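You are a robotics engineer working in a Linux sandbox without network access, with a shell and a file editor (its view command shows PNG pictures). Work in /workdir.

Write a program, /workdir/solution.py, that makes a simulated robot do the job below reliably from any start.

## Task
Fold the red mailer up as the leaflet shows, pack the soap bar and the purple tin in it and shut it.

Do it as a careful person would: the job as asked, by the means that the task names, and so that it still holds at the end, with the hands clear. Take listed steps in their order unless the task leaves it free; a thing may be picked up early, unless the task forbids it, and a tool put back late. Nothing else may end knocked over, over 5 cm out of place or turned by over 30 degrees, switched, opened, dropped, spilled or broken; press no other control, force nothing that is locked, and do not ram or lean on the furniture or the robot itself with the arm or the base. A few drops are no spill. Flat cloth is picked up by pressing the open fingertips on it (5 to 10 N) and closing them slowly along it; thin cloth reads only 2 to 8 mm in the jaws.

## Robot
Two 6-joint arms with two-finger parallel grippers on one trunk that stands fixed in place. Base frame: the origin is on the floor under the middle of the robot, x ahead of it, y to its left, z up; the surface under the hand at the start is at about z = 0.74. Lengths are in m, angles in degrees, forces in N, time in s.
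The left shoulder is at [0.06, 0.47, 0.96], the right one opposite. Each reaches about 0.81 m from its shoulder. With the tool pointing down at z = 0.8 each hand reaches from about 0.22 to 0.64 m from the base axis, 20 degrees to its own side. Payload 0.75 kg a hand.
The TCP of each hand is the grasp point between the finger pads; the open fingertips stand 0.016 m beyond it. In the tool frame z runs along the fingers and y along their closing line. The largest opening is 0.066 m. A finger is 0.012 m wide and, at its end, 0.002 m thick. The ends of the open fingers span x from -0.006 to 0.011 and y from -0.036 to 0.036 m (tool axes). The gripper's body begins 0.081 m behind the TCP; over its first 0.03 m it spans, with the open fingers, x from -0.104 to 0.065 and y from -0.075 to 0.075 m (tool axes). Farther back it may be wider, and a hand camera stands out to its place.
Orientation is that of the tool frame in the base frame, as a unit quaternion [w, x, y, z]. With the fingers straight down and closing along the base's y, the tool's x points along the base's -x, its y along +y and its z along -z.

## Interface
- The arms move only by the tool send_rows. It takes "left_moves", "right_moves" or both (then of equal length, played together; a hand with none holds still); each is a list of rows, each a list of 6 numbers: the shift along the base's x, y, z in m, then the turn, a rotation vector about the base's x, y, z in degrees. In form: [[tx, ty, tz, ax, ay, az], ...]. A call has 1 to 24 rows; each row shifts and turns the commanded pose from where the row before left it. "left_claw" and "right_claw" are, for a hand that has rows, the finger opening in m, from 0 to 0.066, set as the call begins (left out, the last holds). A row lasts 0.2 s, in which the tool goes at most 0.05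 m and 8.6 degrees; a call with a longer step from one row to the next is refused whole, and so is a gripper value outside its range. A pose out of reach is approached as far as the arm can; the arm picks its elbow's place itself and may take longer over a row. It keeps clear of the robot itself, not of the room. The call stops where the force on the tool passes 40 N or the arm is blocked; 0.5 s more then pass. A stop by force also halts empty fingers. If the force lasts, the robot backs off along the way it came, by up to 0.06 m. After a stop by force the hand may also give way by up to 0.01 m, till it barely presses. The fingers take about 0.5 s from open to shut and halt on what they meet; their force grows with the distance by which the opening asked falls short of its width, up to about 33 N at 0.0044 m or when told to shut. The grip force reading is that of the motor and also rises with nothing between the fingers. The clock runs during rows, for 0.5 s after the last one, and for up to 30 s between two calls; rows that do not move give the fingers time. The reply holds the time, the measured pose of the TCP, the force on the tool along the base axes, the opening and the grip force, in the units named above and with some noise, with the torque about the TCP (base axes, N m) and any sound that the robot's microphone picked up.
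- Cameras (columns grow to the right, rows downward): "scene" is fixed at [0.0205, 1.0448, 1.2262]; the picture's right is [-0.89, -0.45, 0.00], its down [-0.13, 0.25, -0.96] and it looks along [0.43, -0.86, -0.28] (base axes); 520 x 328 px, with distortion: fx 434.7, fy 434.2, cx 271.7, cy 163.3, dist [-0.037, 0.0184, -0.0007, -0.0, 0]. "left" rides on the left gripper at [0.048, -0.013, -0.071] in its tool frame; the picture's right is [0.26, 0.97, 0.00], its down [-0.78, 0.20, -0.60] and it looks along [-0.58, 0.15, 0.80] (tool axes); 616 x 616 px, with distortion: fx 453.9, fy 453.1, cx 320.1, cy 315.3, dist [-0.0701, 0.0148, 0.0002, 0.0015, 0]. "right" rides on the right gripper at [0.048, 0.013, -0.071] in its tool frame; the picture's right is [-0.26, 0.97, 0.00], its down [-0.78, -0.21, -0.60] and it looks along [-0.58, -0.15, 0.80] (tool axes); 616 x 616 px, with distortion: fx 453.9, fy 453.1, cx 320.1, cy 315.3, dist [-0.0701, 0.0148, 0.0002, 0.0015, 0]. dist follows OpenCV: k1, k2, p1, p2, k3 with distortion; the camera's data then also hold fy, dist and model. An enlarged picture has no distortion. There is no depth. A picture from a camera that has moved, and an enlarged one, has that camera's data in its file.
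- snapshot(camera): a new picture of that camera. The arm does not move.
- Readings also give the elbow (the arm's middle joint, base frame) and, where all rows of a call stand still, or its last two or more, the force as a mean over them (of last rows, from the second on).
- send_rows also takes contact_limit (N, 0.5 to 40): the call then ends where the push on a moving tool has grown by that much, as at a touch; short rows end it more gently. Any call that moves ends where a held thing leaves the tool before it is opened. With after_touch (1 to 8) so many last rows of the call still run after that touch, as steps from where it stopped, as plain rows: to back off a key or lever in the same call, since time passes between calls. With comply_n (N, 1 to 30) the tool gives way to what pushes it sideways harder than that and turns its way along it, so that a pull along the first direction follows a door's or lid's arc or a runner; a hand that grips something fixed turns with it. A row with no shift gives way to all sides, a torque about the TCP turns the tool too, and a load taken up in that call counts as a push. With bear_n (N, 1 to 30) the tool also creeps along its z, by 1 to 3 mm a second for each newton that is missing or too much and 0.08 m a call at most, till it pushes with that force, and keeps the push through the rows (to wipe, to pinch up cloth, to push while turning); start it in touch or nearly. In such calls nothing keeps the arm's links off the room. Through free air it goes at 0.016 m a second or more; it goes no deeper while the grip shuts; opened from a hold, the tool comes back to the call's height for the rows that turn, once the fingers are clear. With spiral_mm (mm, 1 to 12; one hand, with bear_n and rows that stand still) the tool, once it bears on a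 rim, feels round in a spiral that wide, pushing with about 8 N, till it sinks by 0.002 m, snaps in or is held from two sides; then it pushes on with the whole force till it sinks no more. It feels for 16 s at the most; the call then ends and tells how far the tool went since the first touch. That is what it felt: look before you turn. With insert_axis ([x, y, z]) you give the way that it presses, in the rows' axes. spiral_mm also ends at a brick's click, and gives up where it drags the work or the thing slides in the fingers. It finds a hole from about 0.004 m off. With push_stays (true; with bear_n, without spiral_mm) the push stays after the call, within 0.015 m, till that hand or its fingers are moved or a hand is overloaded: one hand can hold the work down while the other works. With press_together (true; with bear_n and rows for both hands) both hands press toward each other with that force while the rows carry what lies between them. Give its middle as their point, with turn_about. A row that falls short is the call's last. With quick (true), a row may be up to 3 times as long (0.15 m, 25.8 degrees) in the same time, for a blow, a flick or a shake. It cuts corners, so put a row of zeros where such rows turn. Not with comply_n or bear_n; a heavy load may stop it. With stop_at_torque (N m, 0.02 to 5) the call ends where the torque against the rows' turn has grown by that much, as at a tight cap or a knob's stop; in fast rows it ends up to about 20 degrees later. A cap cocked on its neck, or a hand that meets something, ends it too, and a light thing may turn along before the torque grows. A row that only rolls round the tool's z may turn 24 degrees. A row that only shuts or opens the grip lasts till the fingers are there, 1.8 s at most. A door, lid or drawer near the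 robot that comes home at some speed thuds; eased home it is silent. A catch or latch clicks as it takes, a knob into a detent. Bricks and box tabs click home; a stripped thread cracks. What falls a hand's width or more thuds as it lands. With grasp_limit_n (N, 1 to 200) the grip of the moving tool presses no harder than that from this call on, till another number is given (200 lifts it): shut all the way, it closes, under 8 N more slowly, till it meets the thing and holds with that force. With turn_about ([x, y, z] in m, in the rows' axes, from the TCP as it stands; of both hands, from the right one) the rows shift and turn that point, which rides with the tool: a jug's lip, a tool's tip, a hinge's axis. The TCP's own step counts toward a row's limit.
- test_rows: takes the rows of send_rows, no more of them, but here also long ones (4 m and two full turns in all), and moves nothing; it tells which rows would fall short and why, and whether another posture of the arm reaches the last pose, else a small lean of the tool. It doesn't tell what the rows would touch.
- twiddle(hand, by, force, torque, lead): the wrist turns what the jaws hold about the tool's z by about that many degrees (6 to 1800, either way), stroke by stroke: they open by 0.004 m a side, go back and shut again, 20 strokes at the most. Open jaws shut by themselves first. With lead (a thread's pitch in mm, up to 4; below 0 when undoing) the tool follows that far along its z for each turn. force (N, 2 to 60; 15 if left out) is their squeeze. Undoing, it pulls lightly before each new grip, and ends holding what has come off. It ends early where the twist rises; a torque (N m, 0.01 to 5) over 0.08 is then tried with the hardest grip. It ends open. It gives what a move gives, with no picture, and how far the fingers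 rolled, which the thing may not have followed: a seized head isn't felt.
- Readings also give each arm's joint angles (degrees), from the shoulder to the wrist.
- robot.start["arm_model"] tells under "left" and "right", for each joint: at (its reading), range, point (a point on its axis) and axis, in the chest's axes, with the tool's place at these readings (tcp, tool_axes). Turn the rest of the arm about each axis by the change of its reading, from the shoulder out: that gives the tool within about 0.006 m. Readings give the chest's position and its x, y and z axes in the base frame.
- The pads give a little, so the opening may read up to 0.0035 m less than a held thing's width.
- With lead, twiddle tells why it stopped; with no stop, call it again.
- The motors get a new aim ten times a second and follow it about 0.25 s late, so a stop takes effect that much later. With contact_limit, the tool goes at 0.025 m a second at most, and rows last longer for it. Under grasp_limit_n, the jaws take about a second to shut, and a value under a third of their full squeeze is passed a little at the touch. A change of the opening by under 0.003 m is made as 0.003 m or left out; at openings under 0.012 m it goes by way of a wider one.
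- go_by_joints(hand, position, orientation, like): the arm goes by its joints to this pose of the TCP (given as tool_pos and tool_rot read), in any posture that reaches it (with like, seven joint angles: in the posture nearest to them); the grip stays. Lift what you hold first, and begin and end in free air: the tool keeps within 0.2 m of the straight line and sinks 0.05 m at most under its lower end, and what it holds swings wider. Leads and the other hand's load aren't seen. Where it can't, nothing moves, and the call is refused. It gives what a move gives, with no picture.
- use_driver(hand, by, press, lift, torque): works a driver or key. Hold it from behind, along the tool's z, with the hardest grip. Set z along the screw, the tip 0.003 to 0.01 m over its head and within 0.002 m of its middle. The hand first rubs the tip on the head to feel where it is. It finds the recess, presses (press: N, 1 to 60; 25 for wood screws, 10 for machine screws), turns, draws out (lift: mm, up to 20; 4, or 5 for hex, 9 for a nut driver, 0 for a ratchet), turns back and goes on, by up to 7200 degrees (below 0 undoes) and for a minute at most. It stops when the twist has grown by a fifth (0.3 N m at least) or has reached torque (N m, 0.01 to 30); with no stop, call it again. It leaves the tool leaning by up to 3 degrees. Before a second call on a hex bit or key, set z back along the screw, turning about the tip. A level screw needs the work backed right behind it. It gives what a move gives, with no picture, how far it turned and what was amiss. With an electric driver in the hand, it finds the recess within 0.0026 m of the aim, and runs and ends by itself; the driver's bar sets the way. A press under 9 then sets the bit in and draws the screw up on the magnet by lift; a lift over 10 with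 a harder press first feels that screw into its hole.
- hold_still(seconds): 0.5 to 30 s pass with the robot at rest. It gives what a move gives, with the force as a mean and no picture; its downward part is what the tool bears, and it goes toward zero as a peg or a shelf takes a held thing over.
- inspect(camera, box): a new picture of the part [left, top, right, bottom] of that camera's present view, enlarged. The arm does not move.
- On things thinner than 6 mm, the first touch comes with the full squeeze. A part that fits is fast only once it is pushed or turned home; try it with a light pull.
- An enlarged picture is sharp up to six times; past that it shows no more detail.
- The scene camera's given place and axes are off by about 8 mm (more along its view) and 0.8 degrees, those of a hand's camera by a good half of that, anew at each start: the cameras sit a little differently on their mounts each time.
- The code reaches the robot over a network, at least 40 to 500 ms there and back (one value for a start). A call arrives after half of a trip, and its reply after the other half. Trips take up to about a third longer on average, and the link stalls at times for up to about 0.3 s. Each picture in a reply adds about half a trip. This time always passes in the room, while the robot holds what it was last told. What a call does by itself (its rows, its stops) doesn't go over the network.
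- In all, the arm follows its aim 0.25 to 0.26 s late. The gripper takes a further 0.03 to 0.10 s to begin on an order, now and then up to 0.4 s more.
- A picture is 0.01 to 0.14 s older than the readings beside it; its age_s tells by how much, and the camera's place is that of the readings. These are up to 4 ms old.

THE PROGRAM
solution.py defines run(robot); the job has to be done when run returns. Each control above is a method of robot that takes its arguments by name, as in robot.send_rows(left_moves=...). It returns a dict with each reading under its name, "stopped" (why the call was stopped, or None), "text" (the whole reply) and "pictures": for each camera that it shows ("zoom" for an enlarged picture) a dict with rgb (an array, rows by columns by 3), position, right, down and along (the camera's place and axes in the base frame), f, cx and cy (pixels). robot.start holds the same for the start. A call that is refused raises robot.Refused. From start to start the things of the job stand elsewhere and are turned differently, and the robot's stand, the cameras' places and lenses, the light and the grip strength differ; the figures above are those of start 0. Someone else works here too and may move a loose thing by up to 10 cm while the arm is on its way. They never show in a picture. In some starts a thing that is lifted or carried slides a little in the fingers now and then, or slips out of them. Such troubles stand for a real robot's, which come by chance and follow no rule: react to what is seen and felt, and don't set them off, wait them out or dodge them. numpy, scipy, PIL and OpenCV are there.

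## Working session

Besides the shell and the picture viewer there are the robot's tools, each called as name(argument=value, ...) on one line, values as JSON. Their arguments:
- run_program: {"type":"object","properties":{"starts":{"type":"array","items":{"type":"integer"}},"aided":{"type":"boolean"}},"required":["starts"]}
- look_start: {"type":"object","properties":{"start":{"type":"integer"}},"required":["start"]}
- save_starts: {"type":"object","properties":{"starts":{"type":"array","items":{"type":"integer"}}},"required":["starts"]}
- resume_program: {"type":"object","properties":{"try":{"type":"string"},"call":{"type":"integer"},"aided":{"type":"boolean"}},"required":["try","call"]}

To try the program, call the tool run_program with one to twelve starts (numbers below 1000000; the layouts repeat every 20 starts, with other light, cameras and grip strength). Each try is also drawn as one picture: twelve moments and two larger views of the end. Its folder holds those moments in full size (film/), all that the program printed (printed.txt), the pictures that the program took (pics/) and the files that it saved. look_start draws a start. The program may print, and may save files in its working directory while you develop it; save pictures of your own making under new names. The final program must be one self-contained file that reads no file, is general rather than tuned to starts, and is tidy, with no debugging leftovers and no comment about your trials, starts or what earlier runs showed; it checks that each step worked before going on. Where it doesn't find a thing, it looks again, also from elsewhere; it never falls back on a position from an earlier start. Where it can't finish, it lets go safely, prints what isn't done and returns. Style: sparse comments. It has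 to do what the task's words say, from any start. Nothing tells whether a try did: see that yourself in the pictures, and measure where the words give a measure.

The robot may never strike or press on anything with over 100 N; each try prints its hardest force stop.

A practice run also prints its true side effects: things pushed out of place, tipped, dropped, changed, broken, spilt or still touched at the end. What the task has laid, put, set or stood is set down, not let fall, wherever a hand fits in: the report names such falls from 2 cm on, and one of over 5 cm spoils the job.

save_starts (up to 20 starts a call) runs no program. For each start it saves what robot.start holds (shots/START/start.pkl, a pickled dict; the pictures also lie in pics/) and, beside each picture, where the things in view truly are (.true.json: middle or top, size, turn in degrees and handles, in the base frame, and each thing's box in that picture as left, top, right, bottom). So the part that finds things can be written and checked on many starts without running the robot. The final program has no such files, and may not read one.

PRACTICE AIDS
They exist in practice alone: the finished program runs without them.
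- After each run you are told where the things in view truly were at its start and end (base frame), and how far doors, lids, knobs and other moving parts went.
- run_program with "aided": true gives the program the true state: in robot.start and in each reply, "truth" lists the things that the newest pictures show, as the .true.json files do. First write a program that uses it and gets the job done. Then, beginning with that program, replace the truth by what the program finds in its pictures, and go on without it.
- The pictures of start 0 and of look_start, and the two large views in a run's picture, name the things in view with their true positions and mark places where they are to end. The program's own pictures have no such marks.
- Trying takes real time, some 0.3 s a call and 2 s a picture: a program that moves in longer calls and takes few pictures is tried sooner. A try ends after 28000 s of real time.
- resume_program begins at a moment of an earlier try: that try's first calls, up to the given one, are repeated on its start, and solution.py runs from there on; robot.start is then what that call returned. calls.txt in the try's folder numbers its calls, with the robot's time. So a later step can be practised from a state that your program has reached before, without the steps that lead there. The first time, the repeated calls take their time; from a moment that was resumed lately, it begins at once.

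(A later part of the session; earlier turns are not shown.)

```bash
cd /workdir; cat dev/x1.py dev/dbg.py dev/mk.sh dev/sm.sh dev/ed.py
```

```text
def run(robot):
    global JOB, LOUD
    LOUD = 1
    JOB = job = Job(robot); L, R = job.arms.hands
    def begin():
        if DRY:
            job.box.place = flat_pose(*WHERE, .74); job.table = pickle.load(open('/tmp/table%s.pkl' % os.environ.get('TB', '0'), 'rb'))[1]; job.table.work = job.box.place
            job.lies_inside = lambda *a: False; job.shots = lambda *a: []; job.in_place = lambda *a: True; job.holds = lambda h: True
            job.table.items = {'soap bar': flat_pose(.62, .2, 0, .74), 'purple tin': flat_pose(.64, -.25, 30, .74)}
            globals()['find_item'] = lambda shots, name, within: job.table.items[name]
            for k in ('checked', 'judge', 'track'): globals()[k] = lambda *a: None
            job.park(); job.arms.trace = []
        else: job.survey()
    def todo():
        yield begin
        for step in job.plan(): yield lambda: job.do(*step)
    stages(job, todo())
    note(job, "end", True)
WHERE = eval(os.environ.get('WHERE', '(.365, 0, -7)'))


import pickle, os
np.set_printoptions(suppress=True, linewidth=200, precision=1)
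LOGF = open('log.txt', 'w')
def log(*a):
    print('%d:' % REC.n, *a, file=LOGF, flush=True)
TRUE = {'front wall': 'front', 'back wall': 'back', 'lid': 'lid', 'tuck flap': 'tuck'}
SHORT = {'front': 'F', 'back': 'B', 'lid': 'lid', 'tuck': 'tuck'}
for s_, c_ in (('left ', 'l'), ('right ', 'r')):
    for a_, b_, d_ in (('front ear', 'front ear', 'Fe'), ('back ear', 'back ear', 'Be'), ('outer wall', 'outer', 'O'), ('wall top', 'top', 'T'), ('inner wall', 'inner', 'I'), ('lid wing', 'wing', 'W')):
        TRUE[s_ + a_] = s_ + b_; SHORT[s_ + b_] = c_ + d_
def truth(reply):
    T = {t['name']: t for t in reply['truth']}
    ang = {TRUE[n[11:]]: t['now'] for n, t in T.items() if n[11:] in TRUE}
    if 'red mailer' not in T: return None, ang, None, T
    m = T['red mailer']
    P, Q = [(0, 0)], [m['centre'][:2]]
    for n, p in (('front wall', (-54, 0)), ('back wall', (54, 0)), ('left outer wall', (0, 88.3)), ('right outer wall', (0, -88.3))):
        if 'red mailer ' + n in T: P.append(p); Q.append(T['red mailer ' + n]['pivot'][:2])
    P, Q = np.array(P) / 1000, np.array(Q); p, q = P - P.mean(0), Q - Q.mean(0)
    yaw = m['yaw'] + 90
    if len(P) > 3: yaw = yaw + np.clip(wrap(np.degrees(np.arctan2((p[:, 0] * q[:, 1] - p[:, 1] * q[:, 0]).sum(), (p * q).sum())) - yaw), -.45, .45)
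    c = Q.mean(0) - rot((0, 0, 1), yaw)[:2, :2] @ P.mean(0)
    return flat_pose(c[0], c[1], yaw, 0.74), ang, m, T
def sv(a, n=1):
    return '(' + ' '.join('%.*f' % (n, x) for x in a) + ')'
def show(job, tag, hands=None, more=''):
    s = str(tag); arms = job.arms; B = job.box.place
    for h in hands or [h for h in arms.hands if h.tip()[2] < 0.9]:
        p = apply(inv(B), h.tip()); g = apply(inv(B), apply(h.goal, TIP))
        s += ' | %s %s e%s F%s w%.1f' % (h.side[0], sv(p * 1000, 0), sv((p - g) * 1000, 0), sv(h.force, 0), h.width * 1000)
    r = arms.reply
    extra = [l for l in r['text'].split('\n') if not any(l.startswith(k) for k in ('time', 'left_', 'right_', 'chest', 'left joints', 'right joints', 'stops so far'))]
    log(s, more, extra or '', r['stopped'] or '')
def true_now(job):
    """true place (in the program's frame) and angles; stale ones are marked"""
    if not REC.fresh: return None, ''
    B, A, m, T = truth(dict(truth=REC.fresh)); old = truth(dict(truth=list(REC.things.values())))[1]
    hide = getattr(job, 'said', {}); job.said = dict(hide, **old)
    s = ' '.join('%s=%.0f' % (v, A[k]) for k, v in SHORT.items() if k in A and abs(A[k] - hide.get(k, 0)) > .9)
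    job.said.update({k: hide.get(k, 0) for k in A if abs(A[k] - hide.get(k, 0)) <= .9})
    if B is not None and hasattr(job, 'G'):
        d = inv(job.box.place) @ job.G @ B
        s = 'box %s %.1f ' % (sv(d[:2, 3] * 1000, 0), yaw_of(d)) + ('tilt %d ' % m['tilt'] if m['tilt'] > 1 else '') + s
    return B, s
def state(job, *a, **k):
    log('   ', true_now(job)[1])
def zoom(job, p=(0, 0, 50), r=0.17):
    p = job.box.at(*p)
    v = View(job.robot.start['pictures']['scene'])
    c = v.project(np.array(p)); d = r * v.K[0, 0] / np.linalg.norm(v.T[:3, 3] - p)
    box = [max(0, c[0] - d), max(0, c[1] - d * .7), min(519, c[0] + d), min(327, c[1] + d * .7)]
    return job.robot.inspect(camera='scene', box=[int(x) for x in box])
DRY = False
LOUD = 1
def note(job, tag, pic=False, **expect):
    """dev: log the state; in a dry run, check clearances with the expected angles"""
    if DRY: return job.arms.check(tag, expect, pic)
    show(job, tag, None, true_now(job)[1])
    if pic and LOUD > 1: zoom(job)
def near(job, tag, hand, y=0.0, pic=False, **expect):
    if DRY: return job.arms.check(tag, expect, pic)
    B = job.box.place; p = apply(inv(B), hand.tip(y)); g = apply(inv(B), apply(hand.goal, TIP + (0, y, 0)))
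    r = job.arms.reply
    extra = [l for l in r['text'].split('\n') if not any(l.startswith(k) for k in ('time', 'left_', 'right_', 'chest', 'left joints', 'right joints', 'stops so far'))]
    log(tag, hand.side[0], sv(p * 1000), 'e' + sv((p - g) * 1000, 0), 'F' + sv(B[:3, :3].T @ hand.force, 0), 'w%.0f' % (hand.width * 1000), true_now(job)[1], extra or '', r['stopped'] or '')
    if pic and LOUD > 1: zoom(job)

def stages(job, todo):
    """dev: run the stages, saving a checkpoint after each; on a resume go on from the checkpoint"""
    first = 0
    if not DRY and REC.saved:
        first, hands, box, more = REC.saved
        for h, d in zip(job.arms.hands, hands): h.__dict__.update(d)
        job.box.__dict__.update(box); job.__dict__.update(more); job.table = Table.__new__(Table); job.table.__dict__.update(more['table']); job.arms.reply = dict(text='', stopped=None); REC.things.update(more['things']); job.holder = job.holder and getattr(job, job.holder)
    for i, f in enumerate(todo):
        if i < first: continue
        f()
        if not DRY:
            more = {k: v for k, v in job.__dict__.items() if k not in ('robot', 'arms', 'left', 'right', 'box')}; more['table'] = job.table.__dict__; more['things'] = REC.things; more['holder'] = job.holder and job.holder.side
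            pickle.dump((i + 1, [{k: v for k, v in h.__dict__.items() if k != 'chain'} for h in job.arms.hands], job.box.__dict__, more), open('ck%d.pkl' % REC.n, 'wb'))
            log('==== ck', i, getattr(job, 'stage', ''), 't=%d' % job.arms.reply.get('time', 0), 'cpu=%d' % __import__('time').process_time())

KEPT = open('shots.pkl', 'wb')
def keep(job, shots):
    """dev: store the shots with what the program believed and the truth"""
    n = REC.n
    pickle.dump(dict(n=n, stage=getattr(job, 'stage', ''), place=job.box.place, angle=dict(job.box.angle), truth=list(REC.things.values()), G=getattr(job, 'G', None), loose=getattr(job, 'loose', {}),
        shots=[dict(side=s.hand.side, call=n - len(shots) + 1 + i, T=s.T, open=np.packbits(s.open > 0), tint=getattr(s.hand, 'tint', None)) for i, s in enumerate(shots)]), KEPT); KEPT.flush()
def checked(job, name, seen):
    t = REC.things.get(name); t = t and job.G @ flat_pose(t['centre'][0], t['centre'][1], t['yaw'], t['centre'][2] - .009); was = job.table.items[name]
    f = lambda P: 'none' if P is None else '%s %.0f' % (sv(P[:3, 3], 3), yaw_of(P) % 180)
    log('item', name, 'was', f(was), 'seen', f(seen), 'true', f(t))
def judge(job, share, tag='LOOK'):
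    s, A = '', {}
    if REC.fresh:
        B = truth(dict(truth=REC.fresh))[0]; A = truth(dict(truth=list(REC.things.values())))[1]
        if not hasattr(job, 'G'): job.G = job.box.place @ inv(B); log('gauge', sv((job.box.place - B)[:2, 3] * 1000), yaw_of(job.G))
        if B is not None: d = inv(job.box.place) @ job.G @ B; s = 'err %s %.1f' % (sv(d[:2, 3] * 1000, 0), yaw_of(d))
    a = job.box.angle; loose = getattr(job, 'loose', {}) if tag == 'LOOK' else {}
    log(tag, '%.2f' % share, sv(job.box.place[:2, 3], 3), '%.1f' % yaw_of(job.box.place), s, ' '.join('%s=%.0f' % (v, a[k]) + ('/%.0f' % A[k] if k in A and abs(A[k] - a[k]) > 1.5 else '') for k, v in SHORT.items() if k in loose or tag == 'LOOK' and k in A and abs(A[k] - a[k]) > 4))
#!/bin/bash
cd /workdir; cat dev/base.py dev/cam.py dev/hand.py dev/box.py dev/shape.py dev/eyes.py dev/table.py dev/dbg.py "$@" dev/rec.py > solution.py; python3 -m py_compile solution.py
#!/bin/bash
# sm.sh RUN: per start, the repeated steps, troubles and the end
for d in /workdir/runs/$1_*; do echo "== $(basename $d) $(grep '====' $d/log.txt | tail -1 | sed 's/==== //')"
grep -E 'STEP.* [0-9]$|TROUBLE|^[^ ]*(Error|Trouble|Stopped)|: slide|: aside' $d/log.txt | sed -E 's/^([0-9]+): (slide|aside).*/\1 \2/; s/: STEP / /; s/ the / /g; s/<run_path>.//' | cut -c1-${W:-90} | tr '\n' ';'; echo; done
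def sub(path, old, new):
    s = open(path).read(); assert s.count(old) == 1, (path, s.count(old), old); open(path, 'w').write(s.replace(old, new))
def between(path, first, last, new):
    s = open(path).read(); a = s.index(first); b = s.index(last, a) if last else len(s); open(path, 'w').write(s[:a] + new + s[b:])
```

```bash
cd /workdir; sed -n 255,470p dev/job.py
```

```text
            place, end = table.items[name], np.sign(table.items[name][:3, 0] @ hand.goal[:3, 2])
        down = grasp_pose(place, end, pitch)
        log('aside', name, sv(place[:3, 3], 3), yaw_of(place))
        self.carry(hand, name, [shifted(hand.goal, UP * 0.017), drawn_back(down, 0.038)], down)
        table.items[name] = place

    def slide(self):
        """One stroke of the mailer toward the work place, under two fingertips."""
        box, arms = self.box, self.arms
        way = self.table.way_to_work(box)
        way = way[:1 + (len(way) - 1) // int(abs(wrap(yaw_of(way[-1]) - yaw_of(way[0]))) / 50 + 1)]
        spots = np.array([(u, v, BOARD) for panel, u, v in SPOTS if box.frame(panel)[2, 2] > 0.998])
        tracks = np.array([apply(place, spots / 1000) for place in way])
        tools = {h: aim(leaning(-h.sign * 90, 20), heading(0)) for h in arms.hands}
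        knuckles = np.vstack([hull[hull[:, 2] < 0] for hull in finger_hulls(0, 0)] + [SKIN])

        def strain(hand):
            stretch = np.linalg.norm(tracks - 0.22 * tools[hand][:, 2] - hand.chain.point[0], axis=2)
            room = np.array([SHAPE.distance(box.frames(), apply(at_tip(tools[hand], p), knuckles)) for p in tracks[0]])
            worst = np.max([stretch - 0.53, 0.3 - tracks[..., 0], tracks[..., 0] - 0.48, 0.025 - read_map(self.table.inland, tracks), 0 * stretch], (0, 1))
            return worst + 10 * np.maximum(0.008 - room, 0)
        apart = (tracks[:, :, None, 1] - tracks[:, None, :, 1]).min(0)
        cost = strain(self.left)[:, None] + strain(self.right) + 3 * np.maximum(0.15 - apart, 0) + 0.08 * np.abs(apart - 0.33)
        chosen = dict(zip(arms.hands, np.unravel_index(cost.argmin(), cost.shape)))
        log('slide', [sv(spots[k], 0) for k in chosen.values()], 'cost %.3f' % cost.min(), sv(way[-1][:2, 3], 3), '%.1f' % yaw_of(way[-1]))
        self.hold(self.left, *spots[chosen[self.left], :2], tools[self.left], 17)
        spot = self.spot(*spots[chosen[self.right], :2], tools[self.right])
        self.travel({self.right: drawn_back(spot, 0.08)}, grip={self.right: 0})
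        self.pin(self.right, spot, 17)
        paths, pushes = {}, {}
        for h, k in chosen.items():
            line, onward = tracks[1:, k] - tracks[0, k], unit(tracks[-1, k] - tracks[-2, k] + 1e-9)
            # The fingertips creep on the card, so they go a little farther than it should.
            line = np.vstack([line, line[-1] + onward * min(0.15 * np.linalg.norm(line[-1]) + 0.001, 0.012)])
            paths[h], pushes[h] = [shifted(h.goal, d) for d in line], h.push + 5 * onward
        arms.move(paths, push=pushes, speed=0.06, rest=1)
        note(self, 'slid')
        self.holder = None
        self.lift_off(*arms.hands)
        box.place = way[-1]

    def drag(self):
        """Take the box back to the work place by a finished wall."""
        hand = self.holder if self.holder and self.held_at == 'wall' else self.left
        self.clamp(hand)
        self.go({hand: self.table.work @ inv(self.box.place) @ hand.goal}, speed=0.05)
        self.box.place = self.table.work

    def bear(self, hand, goal, force, y=0.0):
        """Press a fingertip down at `goal`. Easing off would let the joints' friction take the push away."""
        self.arms.move({hand: goal}, push={hand: -UP * force}, speed=0.04, rest=1)
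        short = hand.miss(y)[2]
        if short < -0.001 or hand.force[2] > 31:
            self.arms.move({hand: shifted(hand.goal, UP * short)}, speed=0.04, rest=1)

    def hold(self, hand, u, v, R, force=16):
        """Pin the mailer down with shut fingers, while the other hand's camera watches that it has not been moved."""
        if self.holder is hand and self.held_at == (u, v):
            return
        self.let_go()
        self.park(self.other(hand))
        self.travel({hand: shifted(drawn_back(self.spot(u, v, R), 0.08), UP * 0.012)}, grip={hand: 0})
        self.confirm(self.other(hand))
        self.pin(hand, self.spot(u, v, R), force)
        self.holder, self.held_at = hand, (u, v)
        self.confirm(self.other(hand))

    def spot(self, u, v, R):
        return at_tip(R, self.box.at(u, v, BOARD) + UP * heel(R))

    def pin(self, hand, spot, force):
        self.go({hand: shifted(spot, UP * 0.008)})
        self.bear(hand, spot, force)

    def confirm(self, hand):
        if not self.in_place(self.shots(hand)):
            raise Trouble('the mailer has moved')

    def lift_off(self, *hands):
        for h in hands:
            h.trim = np.zeros(3)
        self.arms.move({h: shifted(h.goal, UP * 0.012) for h in hands}, push={h: (0, 0, 0) for h in hands}, speed=0.05)
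        self.travel({h: drawn_back(h.goal, 0.08) for h in hands})

    def let_go(self):
        hand, self.holder = self.holder, None
        if hand and self.held_at == 'wall':
            self.arms.move({}, grip={hand: 0.026}, push={hand: (0, 0, 0)}, rest=2)
            self.travel({hand: drawn_back(hand.goal, 0.06)})
        elif hand:
            self.lift_off(hand)

    def press(self, hand, force):
        """Push harder until the arm reads this force from below."""
        for _ in range(3):
            if hand.force[2] < force - 2:
                self.arms.move({}, push={hand: hand.push - UP * min((force - hand.force[2]) / 2, 4)}, rest=2)

    def prise(self, hand, edge, R, stops, force, stay):
        """Take a flat flap up by friction on its cut edge; edge(a) gives the edge and the way it faces at angle a."""
        arms, holder = self.arms, self.other(hand)
        point, out = edge(0)
        y = finger(R, out)
        R = min((rot(R[:, 1], lean) @ R for lean in (0, -5, 5, -10, 10)), key=lambda R: max(hand.stretch(at_tip(R, point, y)), 0.574))
        start = at_tip(R, point + out * 0.006 + UP * (heel(R) - 0.0018), y)
        self.travel({hand: shifted(start, UP * 0.06)}, grip={hand: OPEN})
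        self.go({hand: shifted(start, UP * 0.006)})
        note(self, 'over')
        self.bear(hand, start, 10, y)
        near(self, 'down', hand, y)
        level, held = hand.tip(y)[2], holder.push
        arms.move({hand: shifted(hand.goal, -out * 0.007 - UP * 0.001)}, speed=0.02, rest=1,
                  push={hand: -out * (force + 2) - UP * 11, holder: held + out * (force - 8)})
        near(self, 'in', hand, y)
        way = out
        for first, last in zip((0,) + stops, stops):
            if hand.miss(y) @ way < -0.016:
                break
            path = []
            for a in np.linspace(first, last, 4)[1:]:
                p, way = edge(a)
                path.append(at_tip(R, p - way * 0.002 + UP * (level - point[2]), y))
            lift = np.cross(way, np.cross(UP, out))
            arms.move({hand: path}, push={hand: -way * force + lift * 2}, speed=0.03)
            hand.catch_up(y, lift)
            near(self, 'at %d' % last, hand, y, last == stops[-1], **{k: v * last for k, v in self.expect.items()})
        arms.wait(stay)
        state(self)
        hand.trim = np.zeros(3)
        arms.move({hand: shifted(hand.goal, way * 0.008)}, push={hand: (0, 0, 0), holder: held}, speed=0.05)
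        note(self, 'off', **{k: v * stops[-1] * .4 for k, v in self.expect.items()})

    def swing(self, hand, place, stops, y=0.0, push=None, speed=0.05):
        """Follow place(a) through the angles of `stops`."""
        for first, last in zip(stops, stops[1:]):
            path = [place(a) for a in np.linspace(first, last, int(abs(last - first) / 6) + 2)[1:]]
            self.arms.move({hand: path}, push={hand: push(last)} if push else None, speed=speed)
            hand.catch_up(y, unit(apply(path[-1], TIP + (0, y, 0)) - apply(path[-2], TIP + (0, y, 0))))
            near(self, 'at %d' % last, hand, y, last == stops[-1], **{k: v * last for k, v in self.expect.items()})

    def bottom_out(self, hand, goal, wall, y, facing):
        """Keep a wall pressed over at `goal`, where its ears already bear on the side flaps, while the crease creeps."""
        way, force = self.box.frame(wall, {wall: facing})[:3, 2], 6.0
        for _ in range(7):
            self.arms.move({hand: goal}, push={hand: way * force}, speed=0.03, rest=6)
            force = np.clip(force - np.clip(hand.miss(y) @ way * 1200, -3.5, 3.5), 0, 17)
            near(self, 'hard %.0f' % force, hand, y)

    def enter(self, hand, start, opening, far):
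        self.travel({hand: drawn_back(start, far)}, grip={hand: opening})
        self.go({hand: start})

    def ease_back(self, hand, path):
        hand.trim = np.zeros(3)
        self.arms.move({hand: path}, push={hand: (0, 0, 0)})

    def release(self, hand, far):
        self.arms.move({}, grip={hand: 0.025}, rest=2)
        self.travel({hand: drawn_back(hand.goal, far)})

    def withdraw(self, hand, way, far=0.05):
        hand.trim = np.zeros(3)
        self.arms.move({hand: shifted(hand.goal, way)}, push={hand: (0, 0, 0)}, speed=0.06)
        self.travel({hand: shifted(hand.goal, -hand.goal[:3, 2] * far)})

    def edge(self, panel, u, v, out):
        def place(a):
            T = self.box.frame(panel, {panel: a})
            return apply(T, np.array([u, v, BOARD / 2]) / 1000), T[:3, :3] @ (out[0], out[1], 0)
        return place

    def hold_for_front(self):
        self.hold(self.left, 28, 50, self.box.tool(-130, 39, 23), 23)

    def start_front(self):
        self.hold_for_front()
        self.expect = {'F': 1}
        self.prise(self.right, self.edge('front', -108.5, 26, (-1, 0)), self.box.tool(0, 7, 90), (6, 16, 28, 42), 14, 3)
        self.withdraw(self.right, UP * 0.005, 0.03)
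        self.box.angle['front'] = 25

    def fold_front(self):
        """Hook a finger under the front wall and fold it well past upright, so that it springs back to stand."""
        box, hand, now = self.box, self.right, self.box.angle['front']
        self.hold_for_front()
        keys = [(10, box.tool(35, 16, 92)), (70, box.tool(60, 12, 70)), (140, box.tool(70, 22, 65))]
        y = finger(keys[0][1], box.way(-1, 0, 0))

        def place(a):
            R, A = turned(keys, a), {'front': a}
            low = box.at(-108.5, -22, 0, 'front', A)
            low = low + R[:, 2] * min(0.014, low[2] - box.at(0, 0, 4)[2])
            return at_tip(R, low + (box.at(-96, -22, -1, 'front', A) - low) * np.interp(a, (65, 95), (0, 1)), y)

        def push(a):
            axes = box.frame('front', {'front': a})[:3, :3]
            return axes[:, 0] * np.interp(a, (50, 80), (4, 0)) + axes[:, 2] * (1 + a / 45)
        self.press(self.left, 23)
        if now > 70:
            self.peak['front'] += min((85.5 - now) / 0.6, 7)
        first = max(12, now - 22)
        start = shifted(place(first), box.way(-0.004, 0, 0))
        self.travel({hand: shifted(start, UP * 0.05)}, grip={hand: OPEN})
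        self.go({hand: start})
        near(self, 'down', hand, y)
        self.arms.move({hand: place(first)}, push={hand: push(0) * 0.7}, speed=0.03)
        near(self, 'under', hand, y)
        self.expect = {'F': 1}
        self.swing(hand, place, [first] + [a for a in (30, 50, 70, 95, 120, 135) if a > first + 5], y, push)
        self.bottom_out(hand, place(self.peak['front']), 'front', y, 155)
        self.withdraw(hand, UP * 0.03 + box.way(-0.02, 0, 0))
        note(self, 'off', True, F=85)
        self.let_go()
        box.angle.update({'front': 85, 'left front ear': -8, 'right front ear': -8})

    def start_wing(self):
```

```bash
cd /workdir; sed -n 470,690p dev/job.py
```

```text
    def start_wing(self):
        box = self.box
        self.hold(self.left, 160, 40, box.tool(-70, 36, 4))
        self.expect = {'rW': 1}
        self.prise(self.right, self.edge('right wing', 162, -122, (0, -1)), box.tool(90, 8, 0), (7, 20, 35, 52), 9, 3)
        self.withdraw(self.right, UP * 0.005)
        self.let_go()
        box.angle['right wing'] = 28

    def on_wing(self, hand, angles, skew, u=163, v=98):
        """Pose with the fingers astride the lid wing, pointing at its crease."""
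        wing = hand.side + ' wing'
        R = self.box.frame(wing, angles)[:3, :3] @ rot(UP, -hand.sign * skew) @ aim((0, -hand.sign, 0), (-1, 0, 0))
        return at_tip(R, self.box.at(u, hand.sign * v, BOARD / 2, wing, angles))

    def lift_back(self):
        """Raise the back wall and the lid by the right wing."""
        box, hand = self.box, self.right
        self.hold(self.left, -14, 8, box.tool(-53, 19, 177))
        skew = max((14, 10, 7), key=lambda skew: min(hand.ease(self.on_wing(hand, {'back': 0, 'right wing': 38}, skew, 170)), 10))

        def place(a):
            return self.on_wing(hand, {'back': a, 'right wing': np.interp(a, (15, 60, 97), (38, 24, 18))}, skew, 170)
        R = self.on_wing(hand, {'back': 0, 'right wing': 35}, skew)[:3, :3]
        y = finger(R, -UP)
        start = at_tip(R, box.at(170, -130, 6), y)
        self.travel({hand: shifted(start, UP * 0.05)}, grip={hand: OPEN})
        self.go({hand: start})
        note(self, 'beside', True)
        self.arms.move({hand: at_tip(R, box.at(170, -101, 6), y)}, speed=0.04)
        near(self, 'under', hand, y, True, rW=30)
        for opening in (0.044, 0.022):
            self.arms.move({hand: blend(hand.goal, place(8), 0.4)}, grip={hand: opening}, speed=0.04)
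        self.arms.move({hand: place(8)}, grip={hand: 0}, speed=0.04, rest=3)
        near(self, 'pinched', hand, 0, True, B=8, rW=38)
        self.expect = {'B': 1}
        self.swing(hand, place, (8, 25, 50, 75, 97), 0, lambda a: box.frame('back', {'back': a})[:3, 2] * a / 40)
        self.arms.wait(6)
        state(self)
        hand.trim = np.zeros(3)
        self.arms.move({hand: [place(80), place(57)]}, push={hand: (0, 0, 0)}, speed=0.1)
        note(self, 'back', B=57, rW=26)
        self.arms.move({}, grip={hand: 0.025}, rest=2)
        self.travel({hand: drawn_back(hand.goal, 0.05)})
        note(self, 'off', True)
        self.let_go()
        box.angle['back'] = 51

    def hold_left_flap(self, force=16):
        self.hold(self.left, -17, 127, self.box.tool(-85, 38, 120), force)

    def fold_back(self):
        box, hand, now = self.box, self.right, self.box.angle['back']
        self.hold_left_flap(20)
        keys = [(50, box.tool(111, 67, 98)), (110, box.tool(140, 50, 138))]

        def place(a):
            u, v = np.interp(a, (130, 142), (126, 108)), np.interp(a, (50, 95), (-68, -62))
            return at_tip(turned(keys, a), box.at(u, v, -4, 'lid', {'back': a}))
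        if now > 70:
            self.peak['back'] += min((86.5 - now) / 0.6, 7)
        self.enter(hand, place(now - 8), 0, 0.08)
        note(self, 'beside', True)
        self.expect = {'B': 1}
        self.swing(hand, place, [now - 8] + [a for a in (75, 100, 118, 130, 136, 142) if a > now], 0, lambda a: box.frame('back', {'back': a})[:3, 2] * a / 45)
        self.bottom_out(hand, place(self.peak['back']), 'back', 0, 170)
        self.ease_back(hand, [place(a) for a in (130, 115, 100, 85, 72)])
        note(self, 'back', B=85)
        self.withdraw(hand, box.way(0, -0.01, 0), 0.07)
        note(self, 'off', True)
        self.let_go()
        box.angle.update({'back': 86, 'left back ear': -8, 'right back ear': -8})

    def fold_ear(self, hand, wall):
        box, s, end = self.box, hand.sign, 1 if wall == 'back' else -1
        ear = '%s %s ear' % (hand.side, wall)
        now = min(box.angle[ear], 60)
        self.hold(self.other(hand), 0, -s * 118, box.tool(s * 90, 30, 0))
        tools = ((-105, 47, -100), (-79, 59, -57)) if end > 0 else ((-92, 43, -20), (-99, 51, 20))
        keys = [(a, box.tool(s * toward, tilt, s * look)) for a, (toward, tilt, look) in zip((0, 148), tools)]

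        def place(a):
            # Bearing low and rising keeps the wall from leaning in, which would jam the ear on the floor.
            height = np.interp(a, (now - 10, max(60, now + 20), 120), (8, 19, 23))
            return at_tip(turned(keys, a), box.at(end * (54 + height), s * 123, -4, ear, {ear: a, wall: np.interp(a, (0, 70), (78, 68))}))
        away = -box.frame(ear, {ear: now})[:3, 2]
        self.enter(hand, shifted(place(now - 10), away * (0.016, 0.016, 0) + UP * 0.002), 0, 0.07)
        note(self, 'beside')
        self.expect = {SHORT[ear]: 1}
        stops = [now - 10] + [a for a in (20, 45, 70, 95, 120, 140, 152) if a > now + 5]
        self.arms.move({hand: place(now - 10)}, speed=0.05)
        self.swing(hand, place, stops, 0, lambda a: box.frame(ear, {ear: a})[:3, 2] * a / 90)
        self.arms.wait(8)
        state(self)
        self.ease_back(hand, [place(a) for a in (135, 120, 105, 90, 75)])
        self.withdraw(hand, box.way(0, s * 0.01, 0), 0.09)
        note(self, 'off', True, **{SHORT[ear]: 88})
        box.angle.update({ear: 90, wall: 72})

    def stand_front(self):
        """Folding the ears lets the walls sag; push the front one up again."""
        box, hand = self.box, self.right
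        self.hold_left_flap()

        def place(a):
            return at_tip(box.tool(62, 18, 72), box.at(-101, -30, -3, 'front', {'front': a}))
        self.enter(hand, place(box.angle['front'] - 14), 0, 0.08)
        note(self, 'beside')
        self.expect = {'F': 1}
        self.swing(hand, place, (box.angle['front'] - 14, 85, 95), 0, lambda a: box.frame('front', {'front': a})[:3, 2] * a / 30)
        self.arms.wait(2)
        self.ease_back(hand, [place(84), place(70)])
        note(self, 'back', F=85)
        self.withdraw(hand, box.way(0, -0.01, 0), 0.08)
        box.angle['front'] = 85

    def stand_back(self):
        """Stand the back wall up again by the right wing, and bend that straight."""
        box, hand = self.box, self.right
        self.hold_left_flap()

        def place(a, wing):
            return self.on_wing(hand, {'back': a, 'right wing': wing}, 18, 168)
        self.enter(hand, place(box.angle['back'], box.angle['right wing'] - 6), OPEN, 0.06)
        note(self, 'astride', True)
        self.arms.move({}, grip={hand: 0}, rest=3)
        self.arms.move({hand: [place(88, 10), place(92, -10), place(94, -24)]}, speed=0.05)
        near(self, 'bent', hand, 0, True, B=94, rW=-24)
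        self.arms.wait(5)
        self.arms.move({hand: place(87, 0)}, speed=0.05)
        near(self, 'eased', hand, 0, False, B=86, rW=0)
        self.release(hand, 0.05)
        note(self, 'off', True)
        self.let_go()
        box.angle.update({'back': 86, 'right wing': 0})

    def jaws(self, s, lower, upper, u=-1):
        """Pose and opening that put the two fingertips at these (v, w) beside the side wall `s`."""
        box = self.box
        a, b = box.at(u, s * lower[0], lower[1]), box.at(u, s * upper[0], upper[1])
        tilt = np.degrees(np.arctan2(upper[1] - lower[1], lower[0] - upper[0]))
        R = box.tool(-s * 90, tilt, 0)
        pitch = np.interp(tilt, (0, 12, 34), (22, 17, 0)) * np.sign(np.cross(R[:, 1], R[:, 2]) @ box.way(1, 0, 0))
        return at_tip(rot(R[:, 1], pitch) @ R, (a + b) / 2), np.linalg.norm(a - b)

    def hold_floor(self, hand):
        self.hold(hand, -9, hand.sign * 22, self.box.tool(-hand.sign * 45, 16, hand.sign * 89))

    def start_side(self, hand):
        s, inner = hand.sign, hand.side + ' inner'
        self.hold_floor(self.other(hand))
        self.expect = {SHORT[inner]: 1}
        self.prise(hand, self.edge(inner, -10, s * 202.5, (0, s)), self.box.tool(-s * 90, 7, 0), (7, 20, 40, 62), 9, 2)
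        self.withdraw(hand, UP * 0.005 + self.box.way(0, s * 0.015, 0), 0.03)
        self.box.angle[inner] = 30

    def lift_side(self, hand):
        """Slip a finger under the raised end of the side flap and stand the outer wall up."""
        s, side, box = hand.sign, hand.side + ' ', self.box
        self.hold_floor(self.other(hand))
        keys = [(20, box.tool(-s * 90, 50, 0)), (90, box.tool(-s * 90, 48, 0))]
        y = finger(keys[0][1], -UP)
        start = at_tip(keys[0][1], box.at(-10, s * 203, 6), y)
        self.travel({hand: shifted(start, box.way(0, s * 0.01, 0.04))}, grip={hand: OPEN})
        self.go({hand: start})
        note(self, 'beside', True)
        self.arms.move({hand: at_tip(keys[0][1], box.at(-10, s * 160, 8), y)}, push={hand: box.way(0, -s * 1, 0)}, speed=0.04)
        near(self, 'wedge', hand, y, True, **{side[0] + 'O': 10, side[0] + 'I': 30})

        def place(a):
            return at_tip(turned(keys, a), box.at(-10, s * 163, -1, side + 'inner', {side + 'outer': a, side + 'top': 4, side + 'inner': 29}), y)
        self.expect = {side[0] + 'O': 1}
        self.swing(hand, place, (2, 18, 50, 80, 94), y, lambda a: box.frame(side + 'outer', {side + 'outer': a})[:3, 2] * a / 45)
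        self.arms.wait(5)
        state(self)
        self.ease_back(hand, [place(70), place(45)])
        note(self, 'back', **{side[0] + 'O': 50})
        self.withdraw(hand, box.way(0, s * 0.01, 0), 0.09)
        note(self, 'off', True)
        box.angle[side + 'outer'] = 50

    def roll_side(self, hand):
        s, side, box, arms = hand.sign, hand.side + ' ', self.box, self.arms
        # Angles of the three creases, how far out the upper finger bears, and where the lower one is.
        keys = np.array([(40, 0, 25, 10, 165, 22), (92, 3, 28, 10, 100, 36), (92, 45, 32, 10, 93, 35), (92, 88, 35, 10, 91, 34),
                         (90, 90, 48, 24, 91, 32), (90, 88, 62, 36, 91, 22), (90, 88, 66, 47, 91, 12)], float)

        def place(t):
            outer, top, inner, far, v, w = (np.interp(t, range(len(keys)), column) for column in keys.T)
            angles = {side + 'outer': outer, side + 'top': top, side + 'inner': inner}
            upper = apply(inv(box.place), box.at(0, s * (150 + far), 0, side + 'inner', angles)) * 1000
            return self.jaws(s, (v, w), (s * upper[1], upper[2])), box.frame(side + 'inner', angles)[:3, 2], angles
        self.hold_floor(self.other(hand))
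        (start, opening), _, _ = place(0)
        clicks = arms.clicks
        self.travel({hand: shifted(start, box.way(0, s * 0.03, 0.03))}, grip={hand: opening})
        self.go({hand: start})
        note(self, 'open', True)
        for t in (0.5, 1, 1.5, 2, 2.5, 3, 3.5, 4, 4.5, 5, 6):
            (goal, opening), way, angles = place(t)
            arms.move({hand: goal}, grip={hand: opening}, push={hand: way * np.interp(t, (0, 1, 1.5, 3, 4, 5), (1, 3, 6, 6, 3, 0)) * (np.abs(UP) if t > 2.7 else 1)}, speed=0.05)
            hand.catch_up(0, gain=0.5)
            near(self, 'roll %.1f' % t, hand, 0, t in (1, 2, 3, 4, 5), **{SHORT[k]: a for k, a in angles.items()})
            if t == 3:
                self.let_go()
                self.park(self.other(hand))
                near(self, 'alone', hand)
        hand.trim = np.zeros(3)
        for opening in (0.022, 0.016, 0.011, 0):
            arms.move({hand: self.jaws(s, (90, 14), (90 - max(opening * 1000, 10), 14))[0]}, grip={hand: opening}, rest=2)
            near(self, 'pinch', hand, 0, opening == 0, **{side[0] + 'T': 90, side[0] + 'I': 90})
        box.angle.update({side + 'outer': 55, side + 'top': 48, side + 'inner': 55})
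        for limit in (8, 5, 3):
            arms.move({hand: shifted(hand.goal, -UP * 0.003)}, grip={hand: 0}, push={hand: -UP * 14}, rest=3, grasp_limit_n=limit)
            near(self, 'ease %d' % limit, hand, 0, True)
            if arms.clicks > clicks:
                home = {side + 'outer': 90, side + 'top': 81, side + 'inner': 98, side + 'front ear': 90, side + 'back ear': 90}
                box.angle.update(home)
                box.locked |= set(home)
                break
        self.ease_back(hand, shifted(hand.goal, UP * (hand.miss()[2] + 0.001)))
```

```bash
cd /workdir; cat dev/hand.py dev/box.py
```

```text
PLAY = np.radians([0.16, 0.5, 0.45, 0.2, 0.25, 0.18])
STIFFNESS = np.array([170.0, 270.0, 450.0, 70.0, 280.0, 50.0])
TIP = np.array([0.0025, 0.0, 0.016])
OPEN = 0.066
# The gripper's rail, bracket, camera and wrist, as spans in mm along the tool's axes.
BODY = [((-37, 33), (-75, 75), (-100, -72)), ((-110, -30), (-22, 22), (-137, -90)),
        ((33, 65), (-28, 28), (-95, -68)), ((-33, 33), (-33, 33), (-240, -100))]


def lattice(spans, step):
    return np.stack(np.meshgrid(*[np.linspace(a, b, int((b - a) / step) + 2) for a, b in spans]), -1).reshape(-1, 3) / 1000


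def finger_hulls(opening, margin):
    for s in (1, -1):
        yield np.array([(x + np.sign(x) * margin, s * (opening * 500 + y + m), z)
                        for xs, ys, z in (((-4, 9), (0, 2.5), 16.5 + margin), ((-19, 23), (4, 23), -30), ((-25, 28), (6, 27), -60))
                        for x in xs for y, m in zip(ys, (-margin, margin))]) / 1000


def blend(A, B, t):
    return pose(from_rotvec(rotvec(B[:3, :3] @ A[:3, :3].T) * t) @ A[:3, :3], A[:3, 3] + (B[:3, 3] - A[:3, 3]) * t)


def gap(A, B):
    return np.r_[B[:3, 3] - A[:3, 3], rotvec(B[:3, :3] @ A[:3, :3].T)]


def shifted(T, d):
    return pose(T[:3, :3], T[:3, 3] + d)


def at_tip(R, p, y=0.0):
    """Pose of the TCP that puts the fingertip lying `y` along the closing line at `p`."""
    return pose(R, np.asarray(p, float) - R @ (TIP + (0, y, 0)))


class Hand:
    """One arm: its calibration, and the command that makes its soft joints reach a wanted pose."""

    def __init__(self, start, side):
        self.side = side
        self.sign = 1 if side == 'left' else -1
        self.chain = Chain(start, side)
        self.offset, self.mount = np.zeros(6), np.eye(4)
        # What the joints fall short by: a fixed shift, joint biases, droop under the arm's weight, and play.
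        self.sag = np.r_[np.zeros(12), np.radians([0, 2.3, 0.3, 2, 1.5, 0]), np.ones(6)]
        self.sag_cov = np.diag(np.r_[np.zeros(6), np.radians([0.3] * 6 + [0, 0.7, 0.7, 1.5, 1.5, 0]), [0.3] * 6] ** 2)
        self.opening = start[side + '_width']
        self.take(start)
        self.resume()

    def take(self, reply):
        s = self.side
        self.read = read_pose(reply, s)
        self.q = self.chain.solve(self.read, np.array(reply[s + '_joint angles'])[self.chain.keep])[0]
        self.force = np.array(reply.get(s + '_mean force', reply[s + '_contact_force']))
        self.width = reply[s + '_width']

    def pose(self):
        return self.chain.frames(self.q + self.offset)[0]

    def tip(self, y=0.0):
        return apply(self.pose(), TIP + (0, y, 0))

    def miss(self, y=0.0):
        return self.tip(y) - apply(self.goal, TIP + (0, y, 0))

    def posture(self, T):
        """Joint angles for a pose, with the wrist unflipped and clear of its stops."""
        wrist = T[:3, 3] - 0.205 * T[:3, 2] - self.chain.point[0]
        tries = [self.chain.solve(T, [-np.degrees(np.arctan2(wrist[1], wrist[0])), 30, 70, 0, 70, roll]) for roll in (0, -120, 120)]
        return min(tries, key=lambda t: t[1] * 1000 + 3 * (t[0][4] < 0) + abs(t[0][3]) / 90 + abs(t[0][5]) / 400)[0]

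    def stretch(self, T):
        return np.linalg.norm(T[:3, 3] - 0.205 * T[:3, 2] - self.chain.point[0])

    def ease(self, T):
        """Degrees that the arm keeps from its stops, from full stretch and from a straight wrist."""
        if self.stretch(T) > 0.62:
            return -90.0
        q, (low, high) = self.posture(T), self.chain.range.T
        if np.abs(gap(self.chain.frames(q)[0], T)).max() > 0.001:
            return -90.0
        return min((q - low).min(), (high - q).min(), q[2] - low[2] - 15, abs(q[4]) - 10)

    def parts(self):
        return [apply(self.pose(), part) for part in list(finger_hulls(self.width, 4)) + [lattice(spans, 999) for spans in BODY]]

    def route(self, poses):
        """Straight lines for the fingertip, with the wrist turning the way that its stops allow."""
        path, A, p = [], self.goal, self.q_goal + self.offset
        for B in poses:
            q = self.posture(B)
            n = int(np.abs(q - p).max() / 15) + 1
            for t in np.arange(1, n) / n:
                path.append(at_tip(self.chain.frames(p + (q - p) * t)[0][:3, :3], apply(A, TIP) * (1 - t) + apply(B, TIP) * t))
            path.append(B)
            A, p = B, q
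        return path

    def loaded(self):
        return np.linalg.norm(self.force) > 10

    def catch_up(self, y=0.0, way=None, gain=0.8):
        """Lead the command by what the fingertip lags, in all directions or along `way`."""
        lag = -self.miss(y)
        self.trim = self.trim + gain * (lag if way is None else way * (lag @ way))
        self.trim /= max(1.0, np.linalg.norm(self.trim) / 0.02)

    def sag_map(self, T, J):
        shift = np.eye(6)
        shift[3:, 3:] = T[:3, :3]
        play = PLAY + np.radians([0, 1.45, 0, 0, 0, 0]) * np.abs(J[2])
        return np.hstack([shift, J, -J * J[2], -J * play * self.sense])

    def learn(self):
        T, J = self.chain.jacobian(self.q)
        M = self.sag_map(T, J)
        self.sag_cov[6:12, 6:12] += np.eye(6) * np.radians(0.07) ** 2
        S = M @ self.sag_cov @ M.T + J @ J.T * np.radians(0.2) ** 2 + np.eye(6) * 1e-8
        G = self.sag_cov @ M.T @ np.linalg.inv(S)
        self.sag += G @ (gap(self.command, T) - M @ self.sag)
        self.sag_cov -= G @ M @ self.sag_cov

    def led(self, T, lead):
        return pose(from_rotvec(lead[3:]) @ T[:3, :3], T[:3, 3] + lead[:3])

    def resume(self):
        """At the start and after a stopped call the command is not known, only where the hand is."""
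        self.goal, self.q_goal, self.q_led = self.pose(), self.q.copy(), self.q.copy()
        self.sense, self.push, self.trim = np.zeros(6), np.zeros(3), np.zeros(3)
        T, J = self.chain.jacobian(self.q)
        self.command = self.led(T, -self.sag_map(T, J) @ self.sag)
        self.sag_cov[:6, :6] += np.diag(np.r_[[0.005] * 3, np.radians([1.5] * 3)] ** 2)

    def row(self, goal, push):
        q, miss = self.chain.solve(goal, self.q_goal + self.offset)
        if miss > 0.003:
            raise OutOfReach('the %s hand cannot reach %s' % (self.side, np.round(goal[:3, 3], 3)))
        q -= self.offset
        T, J = self.chain.jacobian(q)
        strain = J.T @ np.r_[push, np.cross(T[:3, :3] @ TIP, push)] / STIFFNESS
        q_led = q + np.degrees(strain)
        self.sense = np.clip(self.sense + (q_led - self.q_led) / 0.15, -1, 1)
        self.goal, self.q_goal, self.q_led, self.push = goal, q, q_led, push
        step = gap(self.command, self.led(shifted(T, self.trim), J @ strain - self.sag_map(T, J) @ self.sag))
        step /= max(1.0, np.linalg.norm(step[:3]) / 0.049, np.degrees(np.linalg.norm(step[3:])) / 8.5)
        self.command = self.led(self.command, step)
        return [float(x) for x in np.r_[step[:3], np.degrees(step[3:])]]


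class Trouble(Exception):
    pass


class Stopped(Trouble):
    pass


class OutOfReach(Trouble):
    pass


class Arms:
    def __init__(self, robot):
        self.robot = robot
        self.left, self.right = (Hand(robot.start, s) for s in SIDES)
        self.hands = (self.left, self.right)
        self.clicks = 0

    def move(self, paths, speed=0.15, grip=None, push=None, rest=0, free=False, **extra):
        """Play lists of poses, one list for each hand; the push goes over to `push` on the way."""
        grip, push = grip or {}, push or {}
        for h in paths if free else ():
            h.trim = np.zeros(3)
        paths = {h: [h.goal] + (p if isinstance(p, list) else [p]) for h, p in paths.items()}
        for h in list(grip) + list(push):
            paths.setdefault(h, [h.goal, h.goal])
        marks = {}
        for h, p in paths.items():
            d = [gap(a, b) for a, b in zip(p, p[1:])]
            marks[h] = np.cumsum([0] + [max(np.linalg.norm(x[:3]) / (0.2 * speed), np.degrees(np.linalg.norm(x[3:])) / 6, 1e-6) for x in d])
        n = int(np.ceil(max([m[-1] for m in marks.values()] + [np.linalg.norm(push[h] - h.push) / 3 for h in push] + [1])))
        plan = {}
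        for h, p in paths.items():
            first, last = h.push, np.array(push.get(h, h.push), float)
            plan[h] = []
            for t in list(np.arange(1, n + 1) / n) + [1.0] * rest:
                s = np.interp(t * marks[h][-1], marks[h], np.arange(len(p)))
                i = min(int(s), len(p) - 2)
                plan[h].append((blend(p[i], p[i + 1], s - i), first + (last - first) * t))
        for h, w in grip.items():
            h.opening = w
        self.play(plan, dict({h.side + '_claw': float(w) for h, w in grip.items()}, **extra))
        if free:
            for h in paths:
                if not h.loaded():
                    h.learn()

    def play(self, plan, extra):
        """Send (pose, push) steps. Springy card in the jaws can end a call early; then go on from there."""
        for _ in range(40):
            rows = {h.side + '_moves': [h.row(*step) for step in steps[:24]] for h, steps in plan.items()}
            self.take(self.robot.send_rows(**rows, **extra))
            why = self.reply['stopped'] or next((key for key in self.reply if 'out of reach' in key), None)
            done, extra = 24, {}
            if why:
                kept = {h: (h.goal, h.push, h.trim) for h in self.hands}
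                for h in self.hands:
                    h.resume()
                if 'left the tool' not in why:
                    raise Stopped(why)
                done = int(re.search(r'row (\d+)', why).group(1)) - 1
                length = max(len(steps) for steps in plan.values())
                for h, (goal, push, h.trim) in kept.items():
                    plan.setdefault(h, [(goal, push)] * length)
                    extra[h.side + '_claw'] = float(h.opening)
            plan = {h: steps[done:] for h, steps in plan.items() if steps[done:]}
            if not plan:
                return
        raise Stopped('the move is stopped again and again')

    def wait(self, seconds):
        self.take(self.robot.hold_still(seconds=seconds))

    def take(self, reply):
        self.reply = reply
        self.clicks += 'click' in reply['text']
        for h in self.hands:
            h.take(reply)

    def settle(self, hands, within=0.0012, tries=3):
        for _ in range(tries):
            off = [h for h in hands if np.linalg.norm(h.miss()) > within and not h.loaded()]
            if not off:
                return
            for h in off:
                h.q_led = h.q.copy()
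            self.move({h: h.goal for h in off}, rest=1, free=True)


# Mailer, in mm on the flat blank: u toward the lid, v to the left, origin in the middle of the floor.
BOARD = 3.0
HINGES = {'front': ('floor', (-54, 0), (0, 1, 0)), 'back': ('floor', (54, 0), (0, -1, 0)),
          'lid': ('back', (109, 0), (0, -1, 0)), 'tuck': ('lid', (213.5, 0), (0, -1, 0))}
for _side, _s in (('left ', 1), ('right ', -1)):
    for _name, _parent, _v in (('front ear', 'front', 84.8), ('back ear', 'back', 84.8), ('outer', 'floor', 88.3),
                               ('top', _side + 'outer', 143.4), ('inner', _side + 'top', 150), ('wing', 'lid', 76.9)):
        HINGES[_side + _name] = (_parent, (0, _s * _v), (_s, 0, 0))


def hinge_turn(name, deg):
    _, (u, v), axis = HINGES[name]
    return about(np.array([u, v, BOARD / 2]) / 1000, axis, deg)


class Mailer:
    def __init__(self, place):
        self.place = place
        self.angle = dict.fromkeys(HINGES, 0.0)
        self.locked = set()

    def frame(self, panel='floor', angles=None):
        if panel == 'floor':
            return self.place
        return self.frame(HINGES[panel][0], angles) @ hinge_turn(panel, (angles or {}).get(panel, self.angle[panel]))

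    def frames(self):
        return np.array([self.frame(panel) for panel in PANELS])

    def crease(self, name):
        T, (_, (u, v), axis) = self.frame(name), HINGES[name]
        return apply(T, np.array([u, v, BOARD / 2]) / 1000), T[:3, :3] @ axis

    def at(self, u, v, w, panel='floor', angles=None):
        return apply(self.frame(panel, angles), np.array([u, v, w]) / 1000)

    def way(self, u, v, w):
        return self.place[:3, :3] @ np.array([u, v, w], float)

    def tool(self, toward, tilt, look):
        return self.place[:3, :3] @ aim(leaning(toward, tilt), heading(look))
```

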